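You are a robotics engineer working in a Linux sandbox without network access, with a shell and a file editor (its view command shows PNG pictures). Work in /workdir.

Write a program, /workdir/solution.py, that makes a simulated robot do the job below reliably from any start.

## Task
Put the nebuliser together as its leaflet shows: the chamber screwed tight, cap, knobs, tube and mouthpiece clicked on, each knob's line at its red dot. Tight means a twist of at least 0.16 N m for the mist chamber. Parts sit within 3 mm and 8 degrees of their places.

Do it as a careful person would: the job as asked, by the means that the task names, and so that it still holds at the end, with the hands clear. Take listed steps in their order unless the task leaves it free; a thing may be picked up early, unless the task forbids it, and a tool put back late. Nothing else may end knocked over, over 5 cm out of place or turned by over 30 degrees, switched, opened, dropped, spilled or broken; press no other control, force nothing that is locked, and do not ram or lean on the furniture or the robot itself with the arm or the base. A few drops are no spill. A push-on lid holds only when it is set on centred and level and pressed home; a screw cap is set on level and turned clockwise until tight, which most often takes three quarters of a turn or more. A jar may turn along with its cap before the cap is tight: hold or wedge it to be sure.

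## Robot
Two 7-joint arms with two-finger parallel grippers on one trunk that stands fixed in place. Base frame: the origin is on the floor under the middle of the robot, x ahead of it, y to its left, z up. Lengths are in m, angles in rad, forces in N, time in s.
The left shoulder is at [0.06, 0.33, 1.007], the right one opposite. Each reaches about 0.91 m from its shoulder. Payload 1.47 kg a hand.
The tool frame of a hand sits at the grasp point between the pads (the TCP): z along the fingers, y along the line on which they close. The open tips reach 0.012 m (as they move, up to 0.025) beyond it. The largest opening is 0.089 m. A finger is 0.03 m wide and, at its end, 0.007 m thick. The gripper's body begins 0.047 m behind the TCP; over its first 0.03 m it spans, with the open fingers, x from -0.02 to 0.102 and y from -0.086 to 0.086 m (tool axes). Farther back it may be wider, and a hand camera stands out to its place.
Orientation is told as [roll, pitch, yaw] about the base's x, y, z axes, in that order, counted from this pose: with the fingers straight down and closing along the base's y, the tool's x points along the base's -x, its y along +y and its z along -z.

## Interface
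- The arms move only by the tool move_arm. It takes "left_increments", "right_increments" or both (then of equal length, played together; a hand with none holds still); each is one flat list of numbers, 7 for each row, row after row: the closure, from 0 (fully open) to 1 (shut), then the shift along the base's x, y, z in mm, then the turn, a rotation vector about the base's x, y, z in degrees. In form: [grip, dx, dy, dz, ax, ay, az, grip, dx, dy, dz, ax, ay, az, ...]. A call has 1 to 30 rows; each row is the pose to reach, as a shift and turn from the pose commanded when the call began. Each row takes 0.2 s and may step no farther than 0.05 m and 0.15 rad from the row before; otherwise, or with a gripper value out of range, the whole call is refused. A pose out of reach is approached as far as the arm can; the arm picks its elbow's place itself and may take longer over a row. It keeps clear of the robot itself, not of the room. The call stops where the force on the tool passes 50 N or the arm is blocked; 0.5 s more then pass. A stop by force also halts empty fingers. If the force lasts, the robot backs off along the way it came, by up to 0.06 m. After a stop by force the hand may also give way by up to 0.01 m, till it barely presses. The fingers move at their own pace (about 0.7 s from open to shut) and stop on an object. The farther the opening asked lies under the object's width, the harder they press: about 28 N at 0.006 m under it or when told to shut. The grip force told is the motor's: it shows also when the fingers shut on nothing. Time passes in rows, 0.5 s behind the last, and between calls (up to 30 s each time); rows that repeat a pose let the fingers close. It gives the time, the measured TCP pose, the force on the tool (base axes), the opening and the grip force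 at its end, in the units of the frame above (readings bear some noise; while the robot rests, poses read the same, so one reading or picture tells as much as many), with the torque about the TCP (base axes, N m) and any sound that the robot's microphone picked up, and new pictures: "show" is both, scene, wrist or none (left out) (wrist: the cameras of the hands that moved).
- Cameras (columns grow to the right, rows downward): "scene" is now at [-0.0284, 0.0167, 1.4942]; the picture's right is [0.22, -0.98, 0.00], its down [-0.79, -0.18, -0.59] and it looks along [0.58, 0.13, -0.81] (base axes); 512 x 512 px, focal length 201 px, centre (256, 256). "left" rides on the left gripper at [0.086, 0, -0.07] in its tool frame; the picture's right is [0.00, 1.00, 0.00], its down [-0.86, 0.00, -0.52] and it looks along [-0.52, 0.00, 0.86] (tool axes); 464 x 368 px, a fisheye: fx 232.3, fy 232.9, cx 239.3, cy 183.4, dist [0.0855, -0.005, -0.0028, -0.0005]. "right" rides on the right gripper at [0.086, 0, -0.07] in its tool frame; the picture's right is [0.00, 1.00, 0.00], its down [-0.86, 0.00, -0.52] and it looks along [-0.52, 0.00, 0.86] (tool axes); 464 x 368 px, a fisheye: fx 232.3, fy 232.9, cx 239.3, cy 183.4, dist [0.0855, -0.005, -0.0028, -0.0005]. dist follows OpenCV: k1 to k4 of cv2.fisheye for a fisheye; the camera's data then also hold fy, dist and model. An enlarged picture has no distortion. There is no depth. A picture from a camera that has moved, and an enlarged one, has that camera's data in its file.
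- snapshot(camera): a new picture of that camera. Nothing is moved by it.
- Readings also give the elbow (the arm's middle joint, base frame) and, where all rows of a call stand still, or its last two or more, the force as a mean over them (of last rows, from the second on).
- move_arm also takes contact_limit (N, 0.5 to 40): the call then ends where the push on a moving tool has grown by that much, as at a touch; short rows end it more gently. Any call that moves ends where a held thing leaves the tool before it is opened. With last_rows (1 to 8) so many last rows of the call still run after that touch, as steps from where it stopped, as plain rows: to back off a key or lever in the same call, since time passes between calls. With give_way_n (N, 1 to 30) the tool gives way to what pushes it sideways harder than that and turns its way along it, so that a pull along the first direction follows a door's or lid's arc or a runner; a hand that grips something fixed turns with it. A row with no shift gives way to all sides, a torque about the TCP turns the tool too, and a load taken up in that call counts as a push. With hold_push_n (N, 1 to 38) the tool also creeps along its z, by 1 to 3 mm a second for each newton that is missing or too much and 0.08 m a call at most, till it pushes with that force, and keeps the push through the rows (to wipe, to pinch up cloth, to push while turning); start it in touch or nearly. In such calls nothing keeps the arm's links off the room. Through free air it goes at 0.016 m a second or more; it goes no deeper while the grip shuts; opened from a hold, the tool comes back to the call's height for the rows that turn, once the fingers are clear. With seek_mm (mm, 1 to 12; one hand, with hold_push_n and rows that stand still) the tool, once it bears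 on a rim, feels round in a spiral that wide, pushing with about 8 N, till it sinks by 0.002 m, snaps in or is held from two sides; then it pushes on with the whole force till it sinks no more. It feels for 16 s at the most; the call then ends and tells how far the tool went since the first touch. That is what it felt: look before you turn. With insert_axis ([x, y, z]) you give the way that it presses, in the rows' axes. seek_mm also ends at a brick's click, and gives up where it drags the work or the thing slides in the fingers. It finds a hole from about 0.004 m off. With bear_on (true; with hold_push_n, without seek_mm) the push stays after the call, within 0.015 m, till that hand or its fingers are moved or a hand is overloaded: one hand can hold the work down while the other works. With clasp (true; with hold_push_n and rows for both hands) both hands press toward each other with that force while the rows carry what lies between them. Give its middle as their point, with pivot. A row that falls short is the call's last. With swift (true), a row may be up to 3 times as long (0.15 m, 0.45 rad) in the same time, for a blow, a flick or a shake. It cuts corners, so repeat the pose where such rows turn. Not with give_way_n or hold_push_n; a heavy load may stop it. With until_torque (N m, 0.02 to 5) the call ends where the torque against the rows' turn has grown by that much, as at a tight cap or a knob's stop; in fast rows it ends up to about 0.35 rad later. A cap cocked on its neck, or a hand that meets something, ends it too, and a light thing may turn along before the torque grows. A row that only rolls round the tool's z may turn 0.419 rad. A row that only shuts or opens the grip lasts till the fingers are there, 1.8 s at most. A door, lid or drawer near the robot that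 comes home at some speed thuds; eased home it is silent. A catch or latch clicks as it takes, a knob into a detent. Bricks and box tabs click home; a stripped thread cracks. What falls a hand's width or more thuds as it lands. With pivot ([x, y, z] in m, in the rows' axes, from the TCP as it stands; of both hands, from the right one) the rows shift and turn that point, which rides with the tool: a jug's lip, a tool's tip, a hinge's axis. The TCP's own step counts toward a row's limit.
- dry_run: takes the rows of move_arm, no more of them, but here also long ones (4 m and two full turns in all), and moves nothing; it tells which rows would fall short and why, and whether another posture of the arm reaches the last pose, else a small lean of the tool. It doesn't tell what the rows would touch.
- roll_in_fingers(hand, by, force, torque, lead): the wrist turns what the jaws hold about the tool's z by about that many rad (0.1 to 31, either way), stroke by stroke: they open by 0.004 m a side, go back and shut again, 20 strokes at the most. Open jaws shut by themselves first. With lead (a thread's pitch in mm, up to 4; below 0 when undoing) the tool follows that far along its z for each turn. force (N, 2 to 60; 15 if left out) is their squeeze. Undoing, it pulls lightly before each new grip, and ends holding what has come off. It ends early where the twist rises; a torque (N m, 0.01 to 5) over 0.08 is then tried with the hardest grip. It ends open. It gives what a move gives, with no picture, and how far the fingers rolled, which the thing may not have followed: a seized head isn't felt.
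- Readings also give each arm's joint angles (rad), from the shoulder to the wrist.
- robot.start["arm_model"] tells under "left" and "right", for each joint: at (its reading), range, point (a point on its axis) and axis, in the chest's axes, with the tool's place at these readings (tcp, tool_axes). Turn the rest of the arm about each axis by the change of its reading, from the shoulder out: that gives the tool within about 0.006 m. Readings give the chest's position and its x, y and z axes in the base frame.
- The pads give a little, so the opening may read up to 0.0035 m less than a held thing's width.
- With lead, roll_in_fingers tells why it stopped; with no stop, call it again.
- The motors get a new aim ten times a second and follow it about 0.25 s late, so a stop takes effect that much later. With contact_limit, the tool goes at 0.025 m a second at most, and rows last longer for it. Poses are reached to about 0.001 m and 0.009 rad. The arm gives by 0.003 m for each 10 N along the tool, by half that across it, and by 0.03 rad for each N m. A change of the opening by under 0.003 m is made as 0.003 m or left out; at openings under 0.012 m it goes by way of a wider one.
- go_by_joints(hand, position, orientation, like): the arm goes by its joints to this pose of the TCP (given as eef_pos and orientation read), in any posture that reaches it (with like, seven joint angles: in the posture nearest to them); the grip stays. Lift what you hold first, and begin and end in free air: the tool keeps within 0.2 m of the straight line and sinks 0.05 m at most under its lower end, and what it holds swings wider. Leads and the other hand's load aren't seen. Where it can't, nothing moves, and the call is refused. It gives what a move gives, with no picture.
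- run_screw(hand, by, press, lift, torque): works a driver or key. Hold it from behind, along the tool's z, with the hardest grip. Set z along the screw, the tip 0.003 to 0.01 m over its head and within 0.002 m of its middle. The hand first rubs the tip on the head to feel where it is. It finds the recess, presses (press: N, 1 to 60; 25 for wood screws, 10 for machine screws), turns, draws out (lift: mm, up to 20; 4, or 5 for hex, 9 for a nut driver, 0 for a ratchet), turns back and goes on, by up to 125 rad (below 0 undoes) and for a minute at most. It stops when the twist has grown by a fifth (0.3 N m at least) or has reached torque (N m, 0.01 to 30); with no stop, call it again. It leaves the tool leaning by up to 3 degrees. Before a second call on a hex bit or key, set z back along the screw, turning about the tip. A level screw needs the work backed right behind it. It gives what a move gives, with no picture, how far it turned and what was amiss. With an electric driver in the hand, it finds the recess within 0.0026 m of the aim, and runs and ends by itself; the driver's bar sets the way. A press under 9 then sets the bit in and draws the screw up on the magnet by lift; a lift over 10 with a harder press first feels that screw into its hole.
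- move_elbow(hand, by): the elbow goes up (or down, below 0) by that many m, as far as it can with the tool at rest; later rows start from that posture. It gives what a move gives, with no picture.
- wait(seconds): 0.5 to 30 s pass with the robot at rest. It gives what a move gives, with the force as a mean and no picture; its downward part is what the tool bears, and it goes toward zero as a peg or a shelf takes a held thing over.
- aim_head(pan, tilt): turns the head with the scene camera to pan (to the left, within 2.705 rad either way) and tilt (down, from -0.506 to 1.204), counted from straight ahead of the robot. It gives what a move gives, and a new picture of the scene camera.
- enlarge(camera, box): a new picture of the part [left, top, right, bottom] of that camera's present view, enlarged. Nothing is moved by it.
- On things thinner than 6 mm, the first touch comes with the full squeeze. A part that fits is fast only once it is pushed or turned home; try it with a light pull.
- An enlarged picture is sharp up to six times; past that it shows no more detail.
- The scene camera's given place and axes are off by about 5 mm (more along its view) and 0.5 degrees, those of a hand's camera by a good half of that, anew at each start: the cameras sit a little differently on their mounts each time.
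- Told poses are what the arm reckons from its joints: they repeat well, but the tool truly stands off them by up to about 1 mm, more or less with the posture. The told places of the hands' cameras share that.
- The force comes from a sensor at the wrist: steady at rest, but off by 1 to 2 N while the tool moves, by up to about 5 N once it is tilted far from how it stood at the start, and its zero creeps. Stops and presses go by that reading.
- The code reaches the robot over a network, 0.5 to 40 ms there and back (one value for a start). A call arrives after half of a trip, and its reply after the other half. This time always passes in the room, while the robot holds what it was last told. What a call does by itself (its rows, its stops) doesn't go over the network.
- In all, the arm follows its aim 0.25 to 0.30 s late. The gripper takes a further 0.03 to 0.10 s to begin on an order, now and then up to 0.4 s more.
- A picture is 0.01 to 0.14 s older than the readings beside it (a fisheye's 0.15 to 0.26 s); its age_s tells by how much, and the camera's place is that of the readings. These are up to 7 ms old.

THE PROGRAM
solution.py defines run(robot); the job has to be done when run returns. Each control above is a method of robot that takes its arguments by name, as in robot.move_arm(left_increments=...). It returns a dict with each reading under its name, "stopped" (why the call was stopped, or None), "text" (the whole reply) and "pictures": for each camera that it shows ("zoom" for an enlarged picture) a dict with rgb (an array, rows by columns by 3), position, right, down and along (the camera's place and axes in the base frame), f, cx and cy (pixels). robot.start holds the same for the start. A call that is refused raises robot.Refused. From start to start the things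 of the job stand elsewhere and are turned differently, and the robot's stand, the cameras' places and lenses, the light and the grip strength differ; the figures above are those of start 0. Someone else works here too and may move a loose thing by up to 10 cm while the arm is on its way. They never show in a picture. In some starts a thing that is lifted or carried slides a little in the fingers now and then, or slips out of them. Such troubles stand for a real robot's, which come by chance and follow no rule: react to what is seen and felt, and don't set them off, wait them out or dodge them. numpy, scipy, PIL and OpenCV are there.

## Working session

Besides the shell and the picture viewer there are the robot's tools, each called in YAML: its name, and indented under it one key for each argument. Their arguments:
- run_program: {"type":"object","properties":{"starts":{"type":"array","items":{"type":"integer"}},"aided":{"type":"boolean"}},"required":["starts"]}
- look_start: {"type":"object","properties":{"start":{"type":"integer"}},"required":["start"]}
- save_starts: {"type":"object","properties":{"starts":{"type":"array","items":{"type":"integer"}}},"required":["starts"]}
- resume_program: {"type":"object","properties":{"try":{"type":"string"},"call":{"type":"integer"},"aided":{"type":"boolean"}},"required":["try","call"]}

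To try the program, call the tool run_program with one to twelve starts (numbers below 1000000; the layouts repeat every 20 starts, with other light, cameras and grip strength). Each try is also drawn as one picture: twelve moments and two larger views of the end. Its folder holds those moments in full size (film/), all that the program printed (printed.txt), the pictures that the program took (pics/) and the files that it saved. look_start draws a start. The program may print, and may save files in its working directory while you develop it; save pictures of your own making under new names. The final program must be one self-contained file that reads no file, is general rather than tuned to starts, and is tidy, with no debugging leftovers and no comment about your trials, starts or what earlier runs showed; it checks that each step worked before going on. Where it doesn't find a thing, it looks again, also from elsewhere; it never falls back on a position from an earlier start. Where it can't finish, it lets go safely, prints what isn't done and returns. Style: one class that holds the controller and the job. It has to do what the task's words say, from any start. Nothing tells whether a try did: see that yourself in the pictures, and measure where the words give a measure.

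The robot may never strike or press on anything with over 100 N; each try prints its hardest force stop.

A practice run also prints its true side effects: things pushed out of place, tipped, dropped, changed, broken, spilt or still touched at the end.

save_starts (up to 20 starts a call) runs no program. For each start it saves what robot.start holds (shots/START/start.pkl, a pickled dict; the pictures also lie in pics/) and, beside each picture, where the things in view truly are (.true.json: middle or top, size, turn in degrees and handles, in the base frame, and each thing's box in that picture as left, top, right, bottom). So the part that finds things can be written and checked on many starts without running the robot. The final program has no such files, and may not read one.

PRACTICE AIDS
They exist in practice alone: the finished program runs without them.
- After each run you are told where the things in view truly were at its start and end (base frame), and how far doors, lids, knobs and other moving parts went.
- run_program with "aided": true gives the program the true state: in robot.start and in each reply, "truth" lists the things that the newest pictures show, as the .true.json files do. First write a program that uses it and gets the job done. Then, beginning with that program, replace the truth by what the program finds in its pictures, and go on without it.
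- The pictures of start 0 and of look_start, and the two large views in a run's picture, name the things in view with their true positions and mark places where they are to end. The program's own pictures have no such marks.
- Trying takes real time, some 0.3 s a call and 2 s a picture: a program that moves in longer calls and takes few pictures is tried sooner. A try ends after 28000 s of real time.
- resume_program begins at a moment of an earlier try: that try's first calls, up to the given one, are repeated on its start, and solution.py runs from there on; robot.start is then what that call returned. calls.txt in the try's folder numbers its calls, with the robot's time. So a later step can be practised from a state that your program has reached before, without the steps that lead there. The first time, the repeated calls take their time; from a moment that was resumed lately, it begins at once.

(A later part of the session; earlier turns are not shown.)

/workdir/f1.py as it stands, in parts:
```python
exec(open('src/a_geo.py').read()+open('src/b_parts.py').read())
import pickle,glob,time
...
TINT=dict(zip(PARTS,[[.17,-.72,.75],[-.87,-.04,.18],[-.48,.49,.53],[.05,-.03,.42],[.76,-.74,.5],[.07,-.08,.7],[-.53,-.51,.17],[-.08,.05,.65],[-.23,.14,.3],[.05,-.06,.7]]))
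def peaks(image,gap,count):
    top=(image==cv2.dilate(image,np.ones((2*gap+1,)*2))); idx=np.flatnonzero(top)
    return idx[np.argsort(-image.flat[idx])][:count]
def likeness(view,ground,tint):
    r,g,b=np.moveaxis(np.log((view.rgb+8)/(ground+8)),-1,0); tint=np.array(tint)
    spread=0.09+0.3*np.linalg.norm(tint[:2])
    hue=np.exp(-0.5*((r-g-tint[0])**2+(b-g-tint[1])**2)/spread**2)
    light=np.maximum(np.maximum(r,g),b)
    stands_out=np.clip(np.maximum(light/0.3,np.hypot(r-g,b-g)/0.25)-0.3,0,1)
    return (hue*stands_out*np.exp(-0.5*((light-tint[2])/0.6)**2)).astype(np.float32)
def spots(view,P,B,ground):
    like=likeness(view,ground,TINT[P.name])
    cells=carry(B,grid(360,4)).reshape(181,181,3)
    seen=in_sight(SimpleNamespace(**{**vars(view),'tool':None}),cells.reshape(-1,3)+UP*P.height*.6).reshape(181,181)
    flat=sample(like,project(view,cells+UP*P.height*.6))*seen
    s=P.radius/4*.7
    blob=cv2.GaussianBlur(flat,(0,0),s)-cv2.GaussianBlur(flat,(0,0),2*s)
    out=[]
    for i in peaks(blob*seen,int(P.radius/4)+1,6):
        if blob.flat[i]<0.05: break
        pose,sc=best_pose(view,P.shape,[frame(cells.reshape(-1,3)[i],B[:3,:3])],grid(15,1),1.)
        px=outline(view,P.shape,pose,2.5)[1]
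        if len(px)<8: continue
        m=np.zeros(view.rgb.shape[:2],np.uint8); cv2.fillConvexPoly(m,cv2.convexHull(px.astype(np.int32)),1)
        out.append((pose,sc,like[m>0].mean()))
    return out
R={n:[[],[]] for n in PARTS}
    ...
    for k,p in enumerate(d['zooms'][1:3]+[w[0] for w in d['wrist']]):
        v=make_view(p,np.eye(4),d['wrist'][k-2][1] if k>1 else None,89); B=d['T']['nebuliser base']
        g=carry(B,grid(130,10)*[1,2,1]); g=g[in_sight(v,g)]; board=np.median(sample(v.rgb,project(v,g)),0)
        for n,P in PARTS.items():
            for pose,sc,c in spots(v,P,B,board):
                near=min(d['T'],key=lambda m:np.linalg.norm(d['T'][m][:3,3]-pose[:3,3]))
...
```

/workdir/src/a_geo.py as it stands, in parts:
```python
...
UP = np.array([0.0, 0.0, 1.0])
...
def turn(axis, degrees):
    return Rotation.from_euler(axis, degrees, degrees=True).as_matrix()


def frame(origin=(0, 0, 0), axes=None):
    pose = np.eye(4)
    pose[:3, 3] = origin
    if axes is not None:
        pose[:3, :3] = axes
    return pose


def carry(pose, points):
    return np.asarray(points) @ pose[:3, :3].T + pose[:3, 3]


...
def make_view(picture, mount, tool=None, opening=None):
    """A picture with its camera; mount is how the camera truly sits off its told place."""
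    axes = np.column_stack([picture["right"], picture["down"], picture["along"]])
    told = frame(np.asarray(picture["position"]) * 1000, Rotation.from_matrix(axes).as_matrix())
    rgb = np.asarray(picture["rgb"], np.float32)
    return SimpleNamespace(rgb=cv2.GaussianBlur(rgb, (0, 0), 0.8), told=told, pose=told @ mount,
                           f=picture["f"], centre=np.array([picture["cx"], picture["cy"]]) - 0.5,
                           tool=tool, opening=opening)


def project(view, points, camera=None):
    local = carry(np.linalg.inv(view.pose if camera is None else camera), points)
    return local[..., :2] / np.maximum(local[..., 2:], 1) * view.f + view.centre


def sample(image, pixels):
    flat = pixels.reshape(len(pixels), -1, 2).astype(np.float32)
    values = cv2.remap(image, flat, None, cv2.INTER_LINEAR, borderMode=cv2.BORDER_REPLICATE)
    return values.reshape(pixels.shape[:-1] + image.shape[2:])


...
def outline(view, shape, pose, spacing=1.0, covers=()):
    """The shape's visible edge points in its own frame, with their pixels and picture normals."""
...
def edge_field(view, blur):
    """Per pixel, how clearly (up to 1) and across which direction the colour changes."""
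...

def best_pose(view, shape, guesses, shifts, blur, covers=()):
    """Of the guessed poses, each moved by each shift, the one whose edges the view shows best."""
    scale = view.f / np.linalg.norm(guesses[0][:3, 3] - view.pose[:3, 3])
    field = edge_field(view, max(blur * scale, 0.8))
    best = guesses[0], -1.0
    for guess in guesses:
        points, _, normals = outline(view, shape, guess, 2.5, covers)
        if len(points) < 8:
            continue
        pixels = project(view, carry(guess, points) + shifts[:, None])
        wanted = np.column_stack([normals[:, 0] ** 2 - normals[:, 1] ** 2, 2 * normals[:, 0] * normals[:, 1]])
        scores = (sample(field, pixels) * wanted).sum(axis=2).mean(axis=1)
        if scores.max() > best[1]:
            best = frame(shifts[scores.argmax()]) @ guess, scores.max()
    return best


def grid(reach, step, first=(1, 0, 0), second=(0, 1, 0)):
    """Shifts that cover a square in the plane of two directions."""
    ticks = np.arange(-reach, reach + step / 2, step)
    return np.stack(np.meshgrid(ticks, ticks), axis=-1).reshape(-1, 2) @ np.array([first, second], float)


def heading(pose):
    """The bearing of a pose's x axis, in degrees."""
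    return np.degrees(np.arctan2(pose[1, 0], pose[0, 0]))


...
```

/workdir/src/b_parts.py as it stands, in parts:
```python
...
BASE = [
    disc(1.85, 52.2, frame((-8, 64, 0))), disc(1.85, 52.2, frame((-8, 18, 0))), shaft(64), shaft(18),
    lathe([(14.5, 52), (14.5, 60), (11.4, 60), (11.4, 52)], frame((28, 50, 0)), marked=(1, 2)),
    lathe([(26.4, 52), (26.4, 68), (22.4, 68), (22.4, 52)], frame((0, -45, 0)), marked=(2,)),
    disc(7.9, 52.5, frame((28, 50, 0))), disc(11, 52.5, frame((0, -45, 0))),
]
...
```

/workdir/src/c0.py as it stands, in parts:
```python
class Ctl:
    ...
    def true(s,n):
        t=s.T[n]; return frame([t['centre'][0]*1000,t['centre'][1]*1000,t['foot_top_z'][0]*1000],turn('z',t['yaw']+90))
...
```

```bash
cd /workdir && python3 - <<'E'
s=open('src/a_geo.py').read()
old=s[s.index('def best_pose'):s.index('def grid')]
new='''def likeness(view, ground, tint):
    """Per pixel, how well its colour, taken against the board's, agrees with the tint."""
    red, green, blue = np.moveaxis(np.log((view.rgb + 8) / (ground + 8)), -1, 0)
    light = np.maximum(np.maximum(red, green), blue)
    spread = 0.09 + 0.3 * np.hypot(*tint[:2])
    hue = np.exp(-0.5 * ((red - green - tint[0]) ** 2 + (blue - green - tint[1]) ** 2) / spread ** 2)
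    stands_out = np.clip(np.maximum(light / 0.3, np.hypot(red - green, blue - green) / 0.25) - 0.3, 0, 1)
    return (hue * stands_out * np.exp(-0.5 * ((light - tint[2]) / 0.6) ** 2)).astype(np.float32)


def best_pose(view, shape, guesses, shifts, covers=(), paint=None):
    """Of the guessed poses, each moved by each shift, the one that the view shows best, and its score.

    The score counts the edges that agree and, with a paint map, the colour within them.
    """
    scale = view.f / np.linalg.norm(guesses[0][:3, 3] - view.pose[:3, 3])
    blur = max(round(2 * scale) / 2, 1.0)
    if blur not in view.fields:
        view.fields[blur] = edge_field(view, blur)
    best = guesses[0], 0.0
    for guess in guesses:
        points, _, normals = outline(view, shape, guess, 2.5, covers)
        if len(points) < 20:
            continue
        pixels = project(view, carry(guess, points) + shifts[:, None])
        wanted = np.column_stack([normals[:, 0] ** 2 - normals[:, 1] ** 2, 2 * normals[:, 0] * normals[:, 1]])
        scores = (sample(view.fields[blur], pixels) * wanted).sum(axis=2).mean(axis=1)
        if paint is not None:
            scores *= np.sqrt(sample(paint, 0.8 * pixels + 0.2 * pixels.mean(axis=1, keepdims=True)).mean(axis=1))
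        if scores.max() > best[1]:
            best = frame(shifts[scores.argmax()]) @ guess, scores.max()
    return best


'''
s=s.replace(old,new).replace("tool=tool, opening=opening)","tool=tool, opening=opening, fields={})")
open('src/a_geo.py','w').write(s)
s=open('f1.py').read()
s=s[:s.index('def peaks')]+'''
def spots(view,P,B,ground):
    like=likeness(view,ground,TINT[P.name])
    local=grid(330,2); local=local[(abs(local+[10,0,0])[:,:2]<[160,310]).all(1)&~(abs(local[:,:2])<[60,95]).all(1)]
    places=carry(B,local); px=project(view,places+UP*P.height/2)
    ok=((px>8)&(px<np.array(like.shape[::-1])-8)).all(1); places,px=places[ok],px[ok].astype(int)
    scale=view.f/np.linalg.norm(places.mean(0)-view.pose[:3,3])
    places=places[cv2.GaussianBlur(like,(0,0),P.radius*.6*scale)[px[:,1],px[:,0]]>.15]
    cells=np.rint(places/60); out=[]
    for c in np.unique(cells,axis=0):
        near=places[(cells==c).all(1)]; m=near.mean(0)
        pose,sc=best_pose(view,P.shape,[frame(m,B[:3,:3])],near-m,paint=like)
        pose,sc=best_pose(view,P.shape,[pose],grid(4,.7),paint=like)
        out.append((pose,sc,1))
    return out
'''+s[s.index('R={n'):]
s=s.replace("        v=make_view(p,np.eye(4),d[","        if k<2: continue\n        v=make_view(p,np.eye(4),d[").replace("for pose,sc,c in spots(v,P,B,board):","found=False\n            for pose,sc,c in sorted(spots(v,P,B,board),key=lambda x:-x[1]):\n                if np.linalg.norm(pose[:3,3]-d['T'][n][:3,3])<22:\n                    if found: continue\n                    found=True")
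open('f1.py','w').write(s)
E
python3 f1.py
```

```text
runs/010_start1/survey.pkl 2.9012563228607178
runs/010_start10/survey.pkl 2.7109811305999756
runs/010_start11/survey.pkl 2.576789140701294
runs/010_start12/survey.pkl 2.813336133956909
runs/010_start16/survey.pkl 4.160672664642334
runs/010_start19/survey.pkl 3.9089252948760986
runs/010_start3/survey.pkl 3.993464231491089
runs/010_start5/survey.pkl 4.1772849559783936
air filter 8 
   true [(0.8, 0.8, 1.0, 3, 'air filter'), (0.8, 0.8, 1.0, 3, 'air filter'), (0.81, 0.81, 1.0, 3, 'air filter')] (0.85, 0.85, 1.0, 3, 'air filter') 
   false []
filter cap 8 
   true [(0.7, 0.7, 1.0, 3, 'filter cap'), (0.71, 0.71, 1.0, 3, 'filter cap'), (0.71, 0.71, 1.0, 3, 'filter cap')] (0.76, 0.76, 1.0, 3, 'filter cap') 
   false [(0.11, 0.11, 1.0, 2, 'green baffle'), (0.12, 0.12, 1.0, 2, 'green baffle'), (0.12, 0.12, 1.0, 2, 'green baffle')]
mist knob 9 
   true [(0.05, 0.05, 1.0, 2, 'mist knob'), (0.44, 0.44, 1.0, 3, 'mist knob'), (0.45, 0.45, 1.0, 3, 'mist knob')] (0.5, 0.5, 1.0, 3, 'mist knob') 
   false [(0.2, 0.2, 1.0, 2, 'ribbed tube'), (0.2, 0.2, 1.0, 2, 'ribbed tube'), (0.21, 0.21, 1.0, 2, 'ribbed tube')]
timer knob 8 
   true [(0.47, 0.47, 1.0, 3, 'timer knob'), (0.48, 0.48, 1.0, 3, 'timer knob'), (0.48, 0.48, 1.0, 3, 'timer knob')] (0.54, 0.54, 1.0, 3, 'timer knob') 
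   false [(0.32, 0.32, 1.0, 3, 'mouthpiece'), (0.32, 0.32, 1.0, 3, 'mouthpiece'), (0.33, 0.33, 1.0, 3, 'mouthpiece')]
cup holder ring 9 
   true [(0.09, 0.09, 1.0, 3, 'cup holder r'), (0.55, 0.55, 1.0, 2, 'cup holder r'), (0.56, 0.56, 1.0, 2, 'cup holder r')] (0.58, 0.58, 1.0, 2, 'cup holder r') 
   false [(0.13, 0.13, 1.0, 3, 'cup holder r'), (0.15, 0.15, 1.0, 3, 'cup holder r'), (0.19, 0.19, 1.0, 3, 'cup holder r')]
medicine cup 8 
   true [(0.58, 0.58, 1.0, 2, 'medicine cup'), (0.59, 0.59, 1.0, 2, 'medicine cup'), (0.6, 0.6, 1.0, 2, 'medicine cup')] (0.61, 0.61, 1.0, 2, 'medicine cup') 
   false [(0.21, 0.21, 1.0, 3, 'ribbed tube'), (0.23, 0.23, 1.0, 3, 'green baffle'), (0.23, 0.23, 1.0, 3, 'timer knob')]
green baffle 8 
   true [(0.71, 0.71, 1.0, 2, 'green baffle'), (0.74, 0.74, 1.0, 2, 'green baffle'), (0.75, 0.75, 1.0, 2, 'green baffle')] (0.8, 0.8, 1.0, 2, 'green baffle') 
   false [(0.26, 0.26, 1.0, 3, 'filter cap'), (0.27, 0.27, 1.0, 3, 'filter cap'), (0.28, 0.28, 1.0, 3, 'filter cap')]
mist chamber 8 
   true [(0.52, 0.52, 1.0, 2, 'mist chamber'), (0.61, 0.61, 1.0, 2, 'mist chamber'), (0.61, 0.61, 1.0, 2, 'mist chamber')] (0.72, 0.72, 1.0, 2, 'mist chamber') 
   false [(0.03, 0.03, 1.0, 3, 'nebuliser pa'), (0.03, 0.03, 1.0, 3, 'timer knob'), (0.04, 0.04, 1.0, 2, 'mist knob')]
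ribbed tube 8 
   true [(0.48, 0.48, 1.0, 2, 'ribbed tube'), (0.53, 0.53, 1.0, 2, 'ribbed tube'), (0.54, 0.54, 1.0, 2, 'ribbed tube')] (0.61, 0.61, 1.0, 2, 'ribbed tube') 
   false [(0.23, 0.23, 1.0, 2, 'mist chamber'), (0.23, 0.23, 1.0, 2, 'mist chamber'), (0.23, 0.23, 1.0, 2, 'mist chamber')]
mouthpiece 8 
   true [(0.63, 0.63, 1.0, 3, 'mouthpiece'), (0.65, 0.65, 1.0, 3, 'mouthpiece'), (0.65, 0.65, 1.0, 3, 'mouthpiece')] (0.67, 0.67, 1.0, 3, 'mouthpiece') 
   false [(0.25, 0.25, 1.0, 2, 'air filter'), (0.25, 0.25, 1.0, 3, 'green baffle'), (0.26, 0.26, 1.0, 2, 'air filter')]
```

```bash
cd /workdir && python3 - <<'E'
import pickle,json,numpy as np,glob
for s in range(20):
    T={}
    for f in glob.glob(f'shots/{s}/pics/*.true.json'):
        for t in json.load(open(f))['things']: T[t['name']]=t
    b=T['nebuliser base']; a=np.radians(b['yaw']+90); R=np.array([[np.cos(a),np.sin(a)],[-np.sin(a),np.cos(a)]])
    print(s,[(n[:14],np.round(R@(np.array(t['centre'][:2])-b['centre'][:2])*1000).astype(int).tolist(),t['size'] if s==0 else '',t['foot_top_z'][1]) for n,t in T.items() if 'pack' not in n and n.split()[-1] not in('base','ring','cup','baffle','filter','chamber','tube','mouthpiece','cap','knob','board')])
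E
cat > f2.py <<'E'
exec(open('src/a_geo.py').read()+open('src/b_parts.py').read())
import pickle,glob,time
np.set_printoptions(precision=2,suppress=True,linewidth=170)
def bright_boxes(view):
    light=np.log(view.rgb.min(axis=2)+8)
    places=grid(350,10)+[700,0,802]
    inner=grid(1,1/3)*[45,80,0]
    outer=inner[(abs(inner[:,:2])>[44,79]).any(1)]*[2.4,1.35,0]
    out=[]
    for a in range(-90,90,10):
        i,o=(sample(light,project(view,places[:,None]+p@turn('z',a).T)) for p in(inner,outer))
        sc=i.mean(1)-o.mean(1)-i.std(1)
        out.append((sc.max(),a,places[sc.argmax()]))
    return sorted(out,key=lambda x:-x[0])
for f in sorted(glob.glob('runs/*/survey.pkl')):
    d=pickle.load(open(f,'rb')); t=time.time(); B=d['T']['nebuliser base']
    sc,a,p=bright_boxes(make_view(d['wide'],np.eye(4)))[0]
    v=make_view(d['zooms'][0],np.eye(4))
    r=[best_pose(v,BASE,[frame(p-52*UP,turn('z',a+b+c)) for b in np.arange(-15,16,2)],grid(20,1)) for c in(0,180)]
    print(round(sc,2),a,p-B[:3,3],heading(B),[(x[:3,3]-B[:3,3],round(heading(x)),round(s,2)) for x,s in r],round(time.time()-t,1))
E
python3 f2.py
```

```text
0 [('folded green t', [-19, -453], [0.189, 0.229, 0.021], 0.762)]
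1 [('folded green t', [-16, -466], '', 0.762)]
2 []
3 []
4 [('folded green t', [-49, -464], '', 0.782)]
5 [('folded green t', [-62, -465], '', 0.782)]
6 []
7 [('folded green t', [-30, -454], '', 0.762)]
8 [('folded green t', [-44, -448], '', 0.782)]
9 [('folded green t', [-38, -448], '', 0.782)]
10 [('folded green t', [-53, -459], '', 0.782)]
11 [('folded green t', [-63, -466], '', 0.782)]
12 []
13 [('folded green t', [-48, -447], '', 0.762)]
14 []
15 []
16 []
17 []
18 []
19 []
0.78 0 [-24. -12.  51.] -1.0 [(array([-6., -8., -1.]), 15, np.float64(0.26)), (array([-17., -30.,  -1.]), -179, np.float64(0.12))] 2.7
0.75 0 [-28. -16.  51.] 2.0 [(array([-8., -8., -1.]), -13, np.float64(0.2)), (array([-24.,  -7.,  -1.]), -177, np.float64(0.1))] 2.6
0.72 0 [-20.  -4.  51.] 3.0000000000000004 [(array([ 0., -7., -1.]), 9, np.float64(0.31)), (array([-22.,  11.,  -1.]), -179, np.float64(0.12))] 2.6
0.71 0 [-33.   3.  51.] 2.0 [(array([-13.,   2.,  -1.]), -5, np.float64(0.21)), (array([-43.,  22.,  -1.]), -165, np.float64(0.11))] 2.6
0.61 0 [-28.   5.  51.] -2.0 [(array([-8.,  3., -1.]), -5, np.float64(0.37)), (array([-45., -14.,  -1.]), -167, np.float64(0.11))] 2.6
0.74 0 [-33.  -9.  51.] 1.0 [(array([-16.,  -4.,  -1.]), 15, np.float64(0.21)), (array([-49., -29.,  -1.]), 175, np.float64(0.12))] 2.5
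0.8 0 [-16.  -5.  51.] 3.0000000000000004 [(array([ 4., -8., -1.]), 15, np.float64(0.22)), (array([-14.,  11.,  -1.]), -179, np.float64(0.1))] 2.7
0.75 0 [-40.   7.  51.] 4.0 [(array([-20.,  11.,  -1.]), -5, np.float64(0.22)), (array([-34.,  -4.,  -1.]), -167, np.float64(0.12))] 2.6
```

```bash
cd /workdir && sed -i 's/\[700,0,802\]/[700,0,784]/; s/p-52\*UP/p-34*UP/; s/np.arange(-15,16,2)\],grid(20,1)/np.arange(-14,15,2)],grid(36,1.5)/' f2.py && python3 f2.py; python3 - <<'E'
import pickle,glob,numpy as np
for f in sorted(glob.glob('/workdir/runs/*/survey.pkl')):
    d=pickle.load(open(f,'rb')); B=np.linalg.inv(d['T']['nebuliser base'])
    print([(n,np.round((B@t)[:3,3])) for n,t in d['T'].items() if 'leaf' in n or 'instr' in n or 'card' in n])
print(d['T'].keys())
E
```

```text
0.79 0 [ -4. -12.  33.] -1.0 [(array([ 6.5, -6. , -1. ]), 0, np.float64(0.58)), (array([24.5,  0. , -1. ]), -174, np.float64(0.18))] 3.3
0.79 0 [ -8. -16.  33.] 2.0 [(array([  4., -16.,  -1.]), 2, np.float64(0.56)), (array([ 23.5, -10. ,  -1. ]), -170, np.float64(0.18))] 3.1
0.76 0 [ 0. -4. 33.] 3.0000000000000004 [(array([ 6., -7., -1.]), 2, np.float64(0.56)), (array([22.5,  3.5, -1. ]), -168, np.float64(0.18))] 3.1
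0.72 0 [-13.   3.  33.] 2.0 [(array([-1.,  6., -1.]), 2, np.float64(0.53)), (array([17., 12., -1.]), -172, np.float64(0.19))] 3.2
0.64 0 [-18.   5.  33.] -2.0 [(array([-6. ,  3.5, -1. ]), -2, np.float64(0.56)), (array([12. ,  9.5, -1. ]), -176, np.float64(0.18))] 3.1
0.76 0 [-13.   1.  33.] 1.0 [(array([-5.5, -2. , -1. ]), 0, np.float64(0.53)), (array([14. ,  5.5, -1. ]), -172, np.float64(0.18))] 3.2
0.82 0 [ 4. -5. 33.] 3.0000000000000004 [(array([14.5, -6.5, -1. ]), 2, np.float64(0.51)), (array([31. ,  5.5, -1. ]), -168, np.float64(0.18))] 3.2
0.74 0 [-20.   7.  33.] 4.0 [(array([-9.5, 13. , -1. ]), 4, np.float64(0.46)), (array([ 7. , 26.5, -1. ]), -168, np.float64(0.17))] 3.2
[]
[]
[]
[]
[]
[]
[]
[]
dict_keys(['nebuliser base', 'cup holder ring', 'medicine cup', 'green baffle', 'air filter', 'mist chamber', 'ribbed tube', 'mouthpiece', 'filter cap', 'mist knob', 'timer knob', 'nebuliser parts board', 'plaster pack', 'folded green t-shirt', 'gauze pack', 'ointment pack', 'wipe pack'])
```

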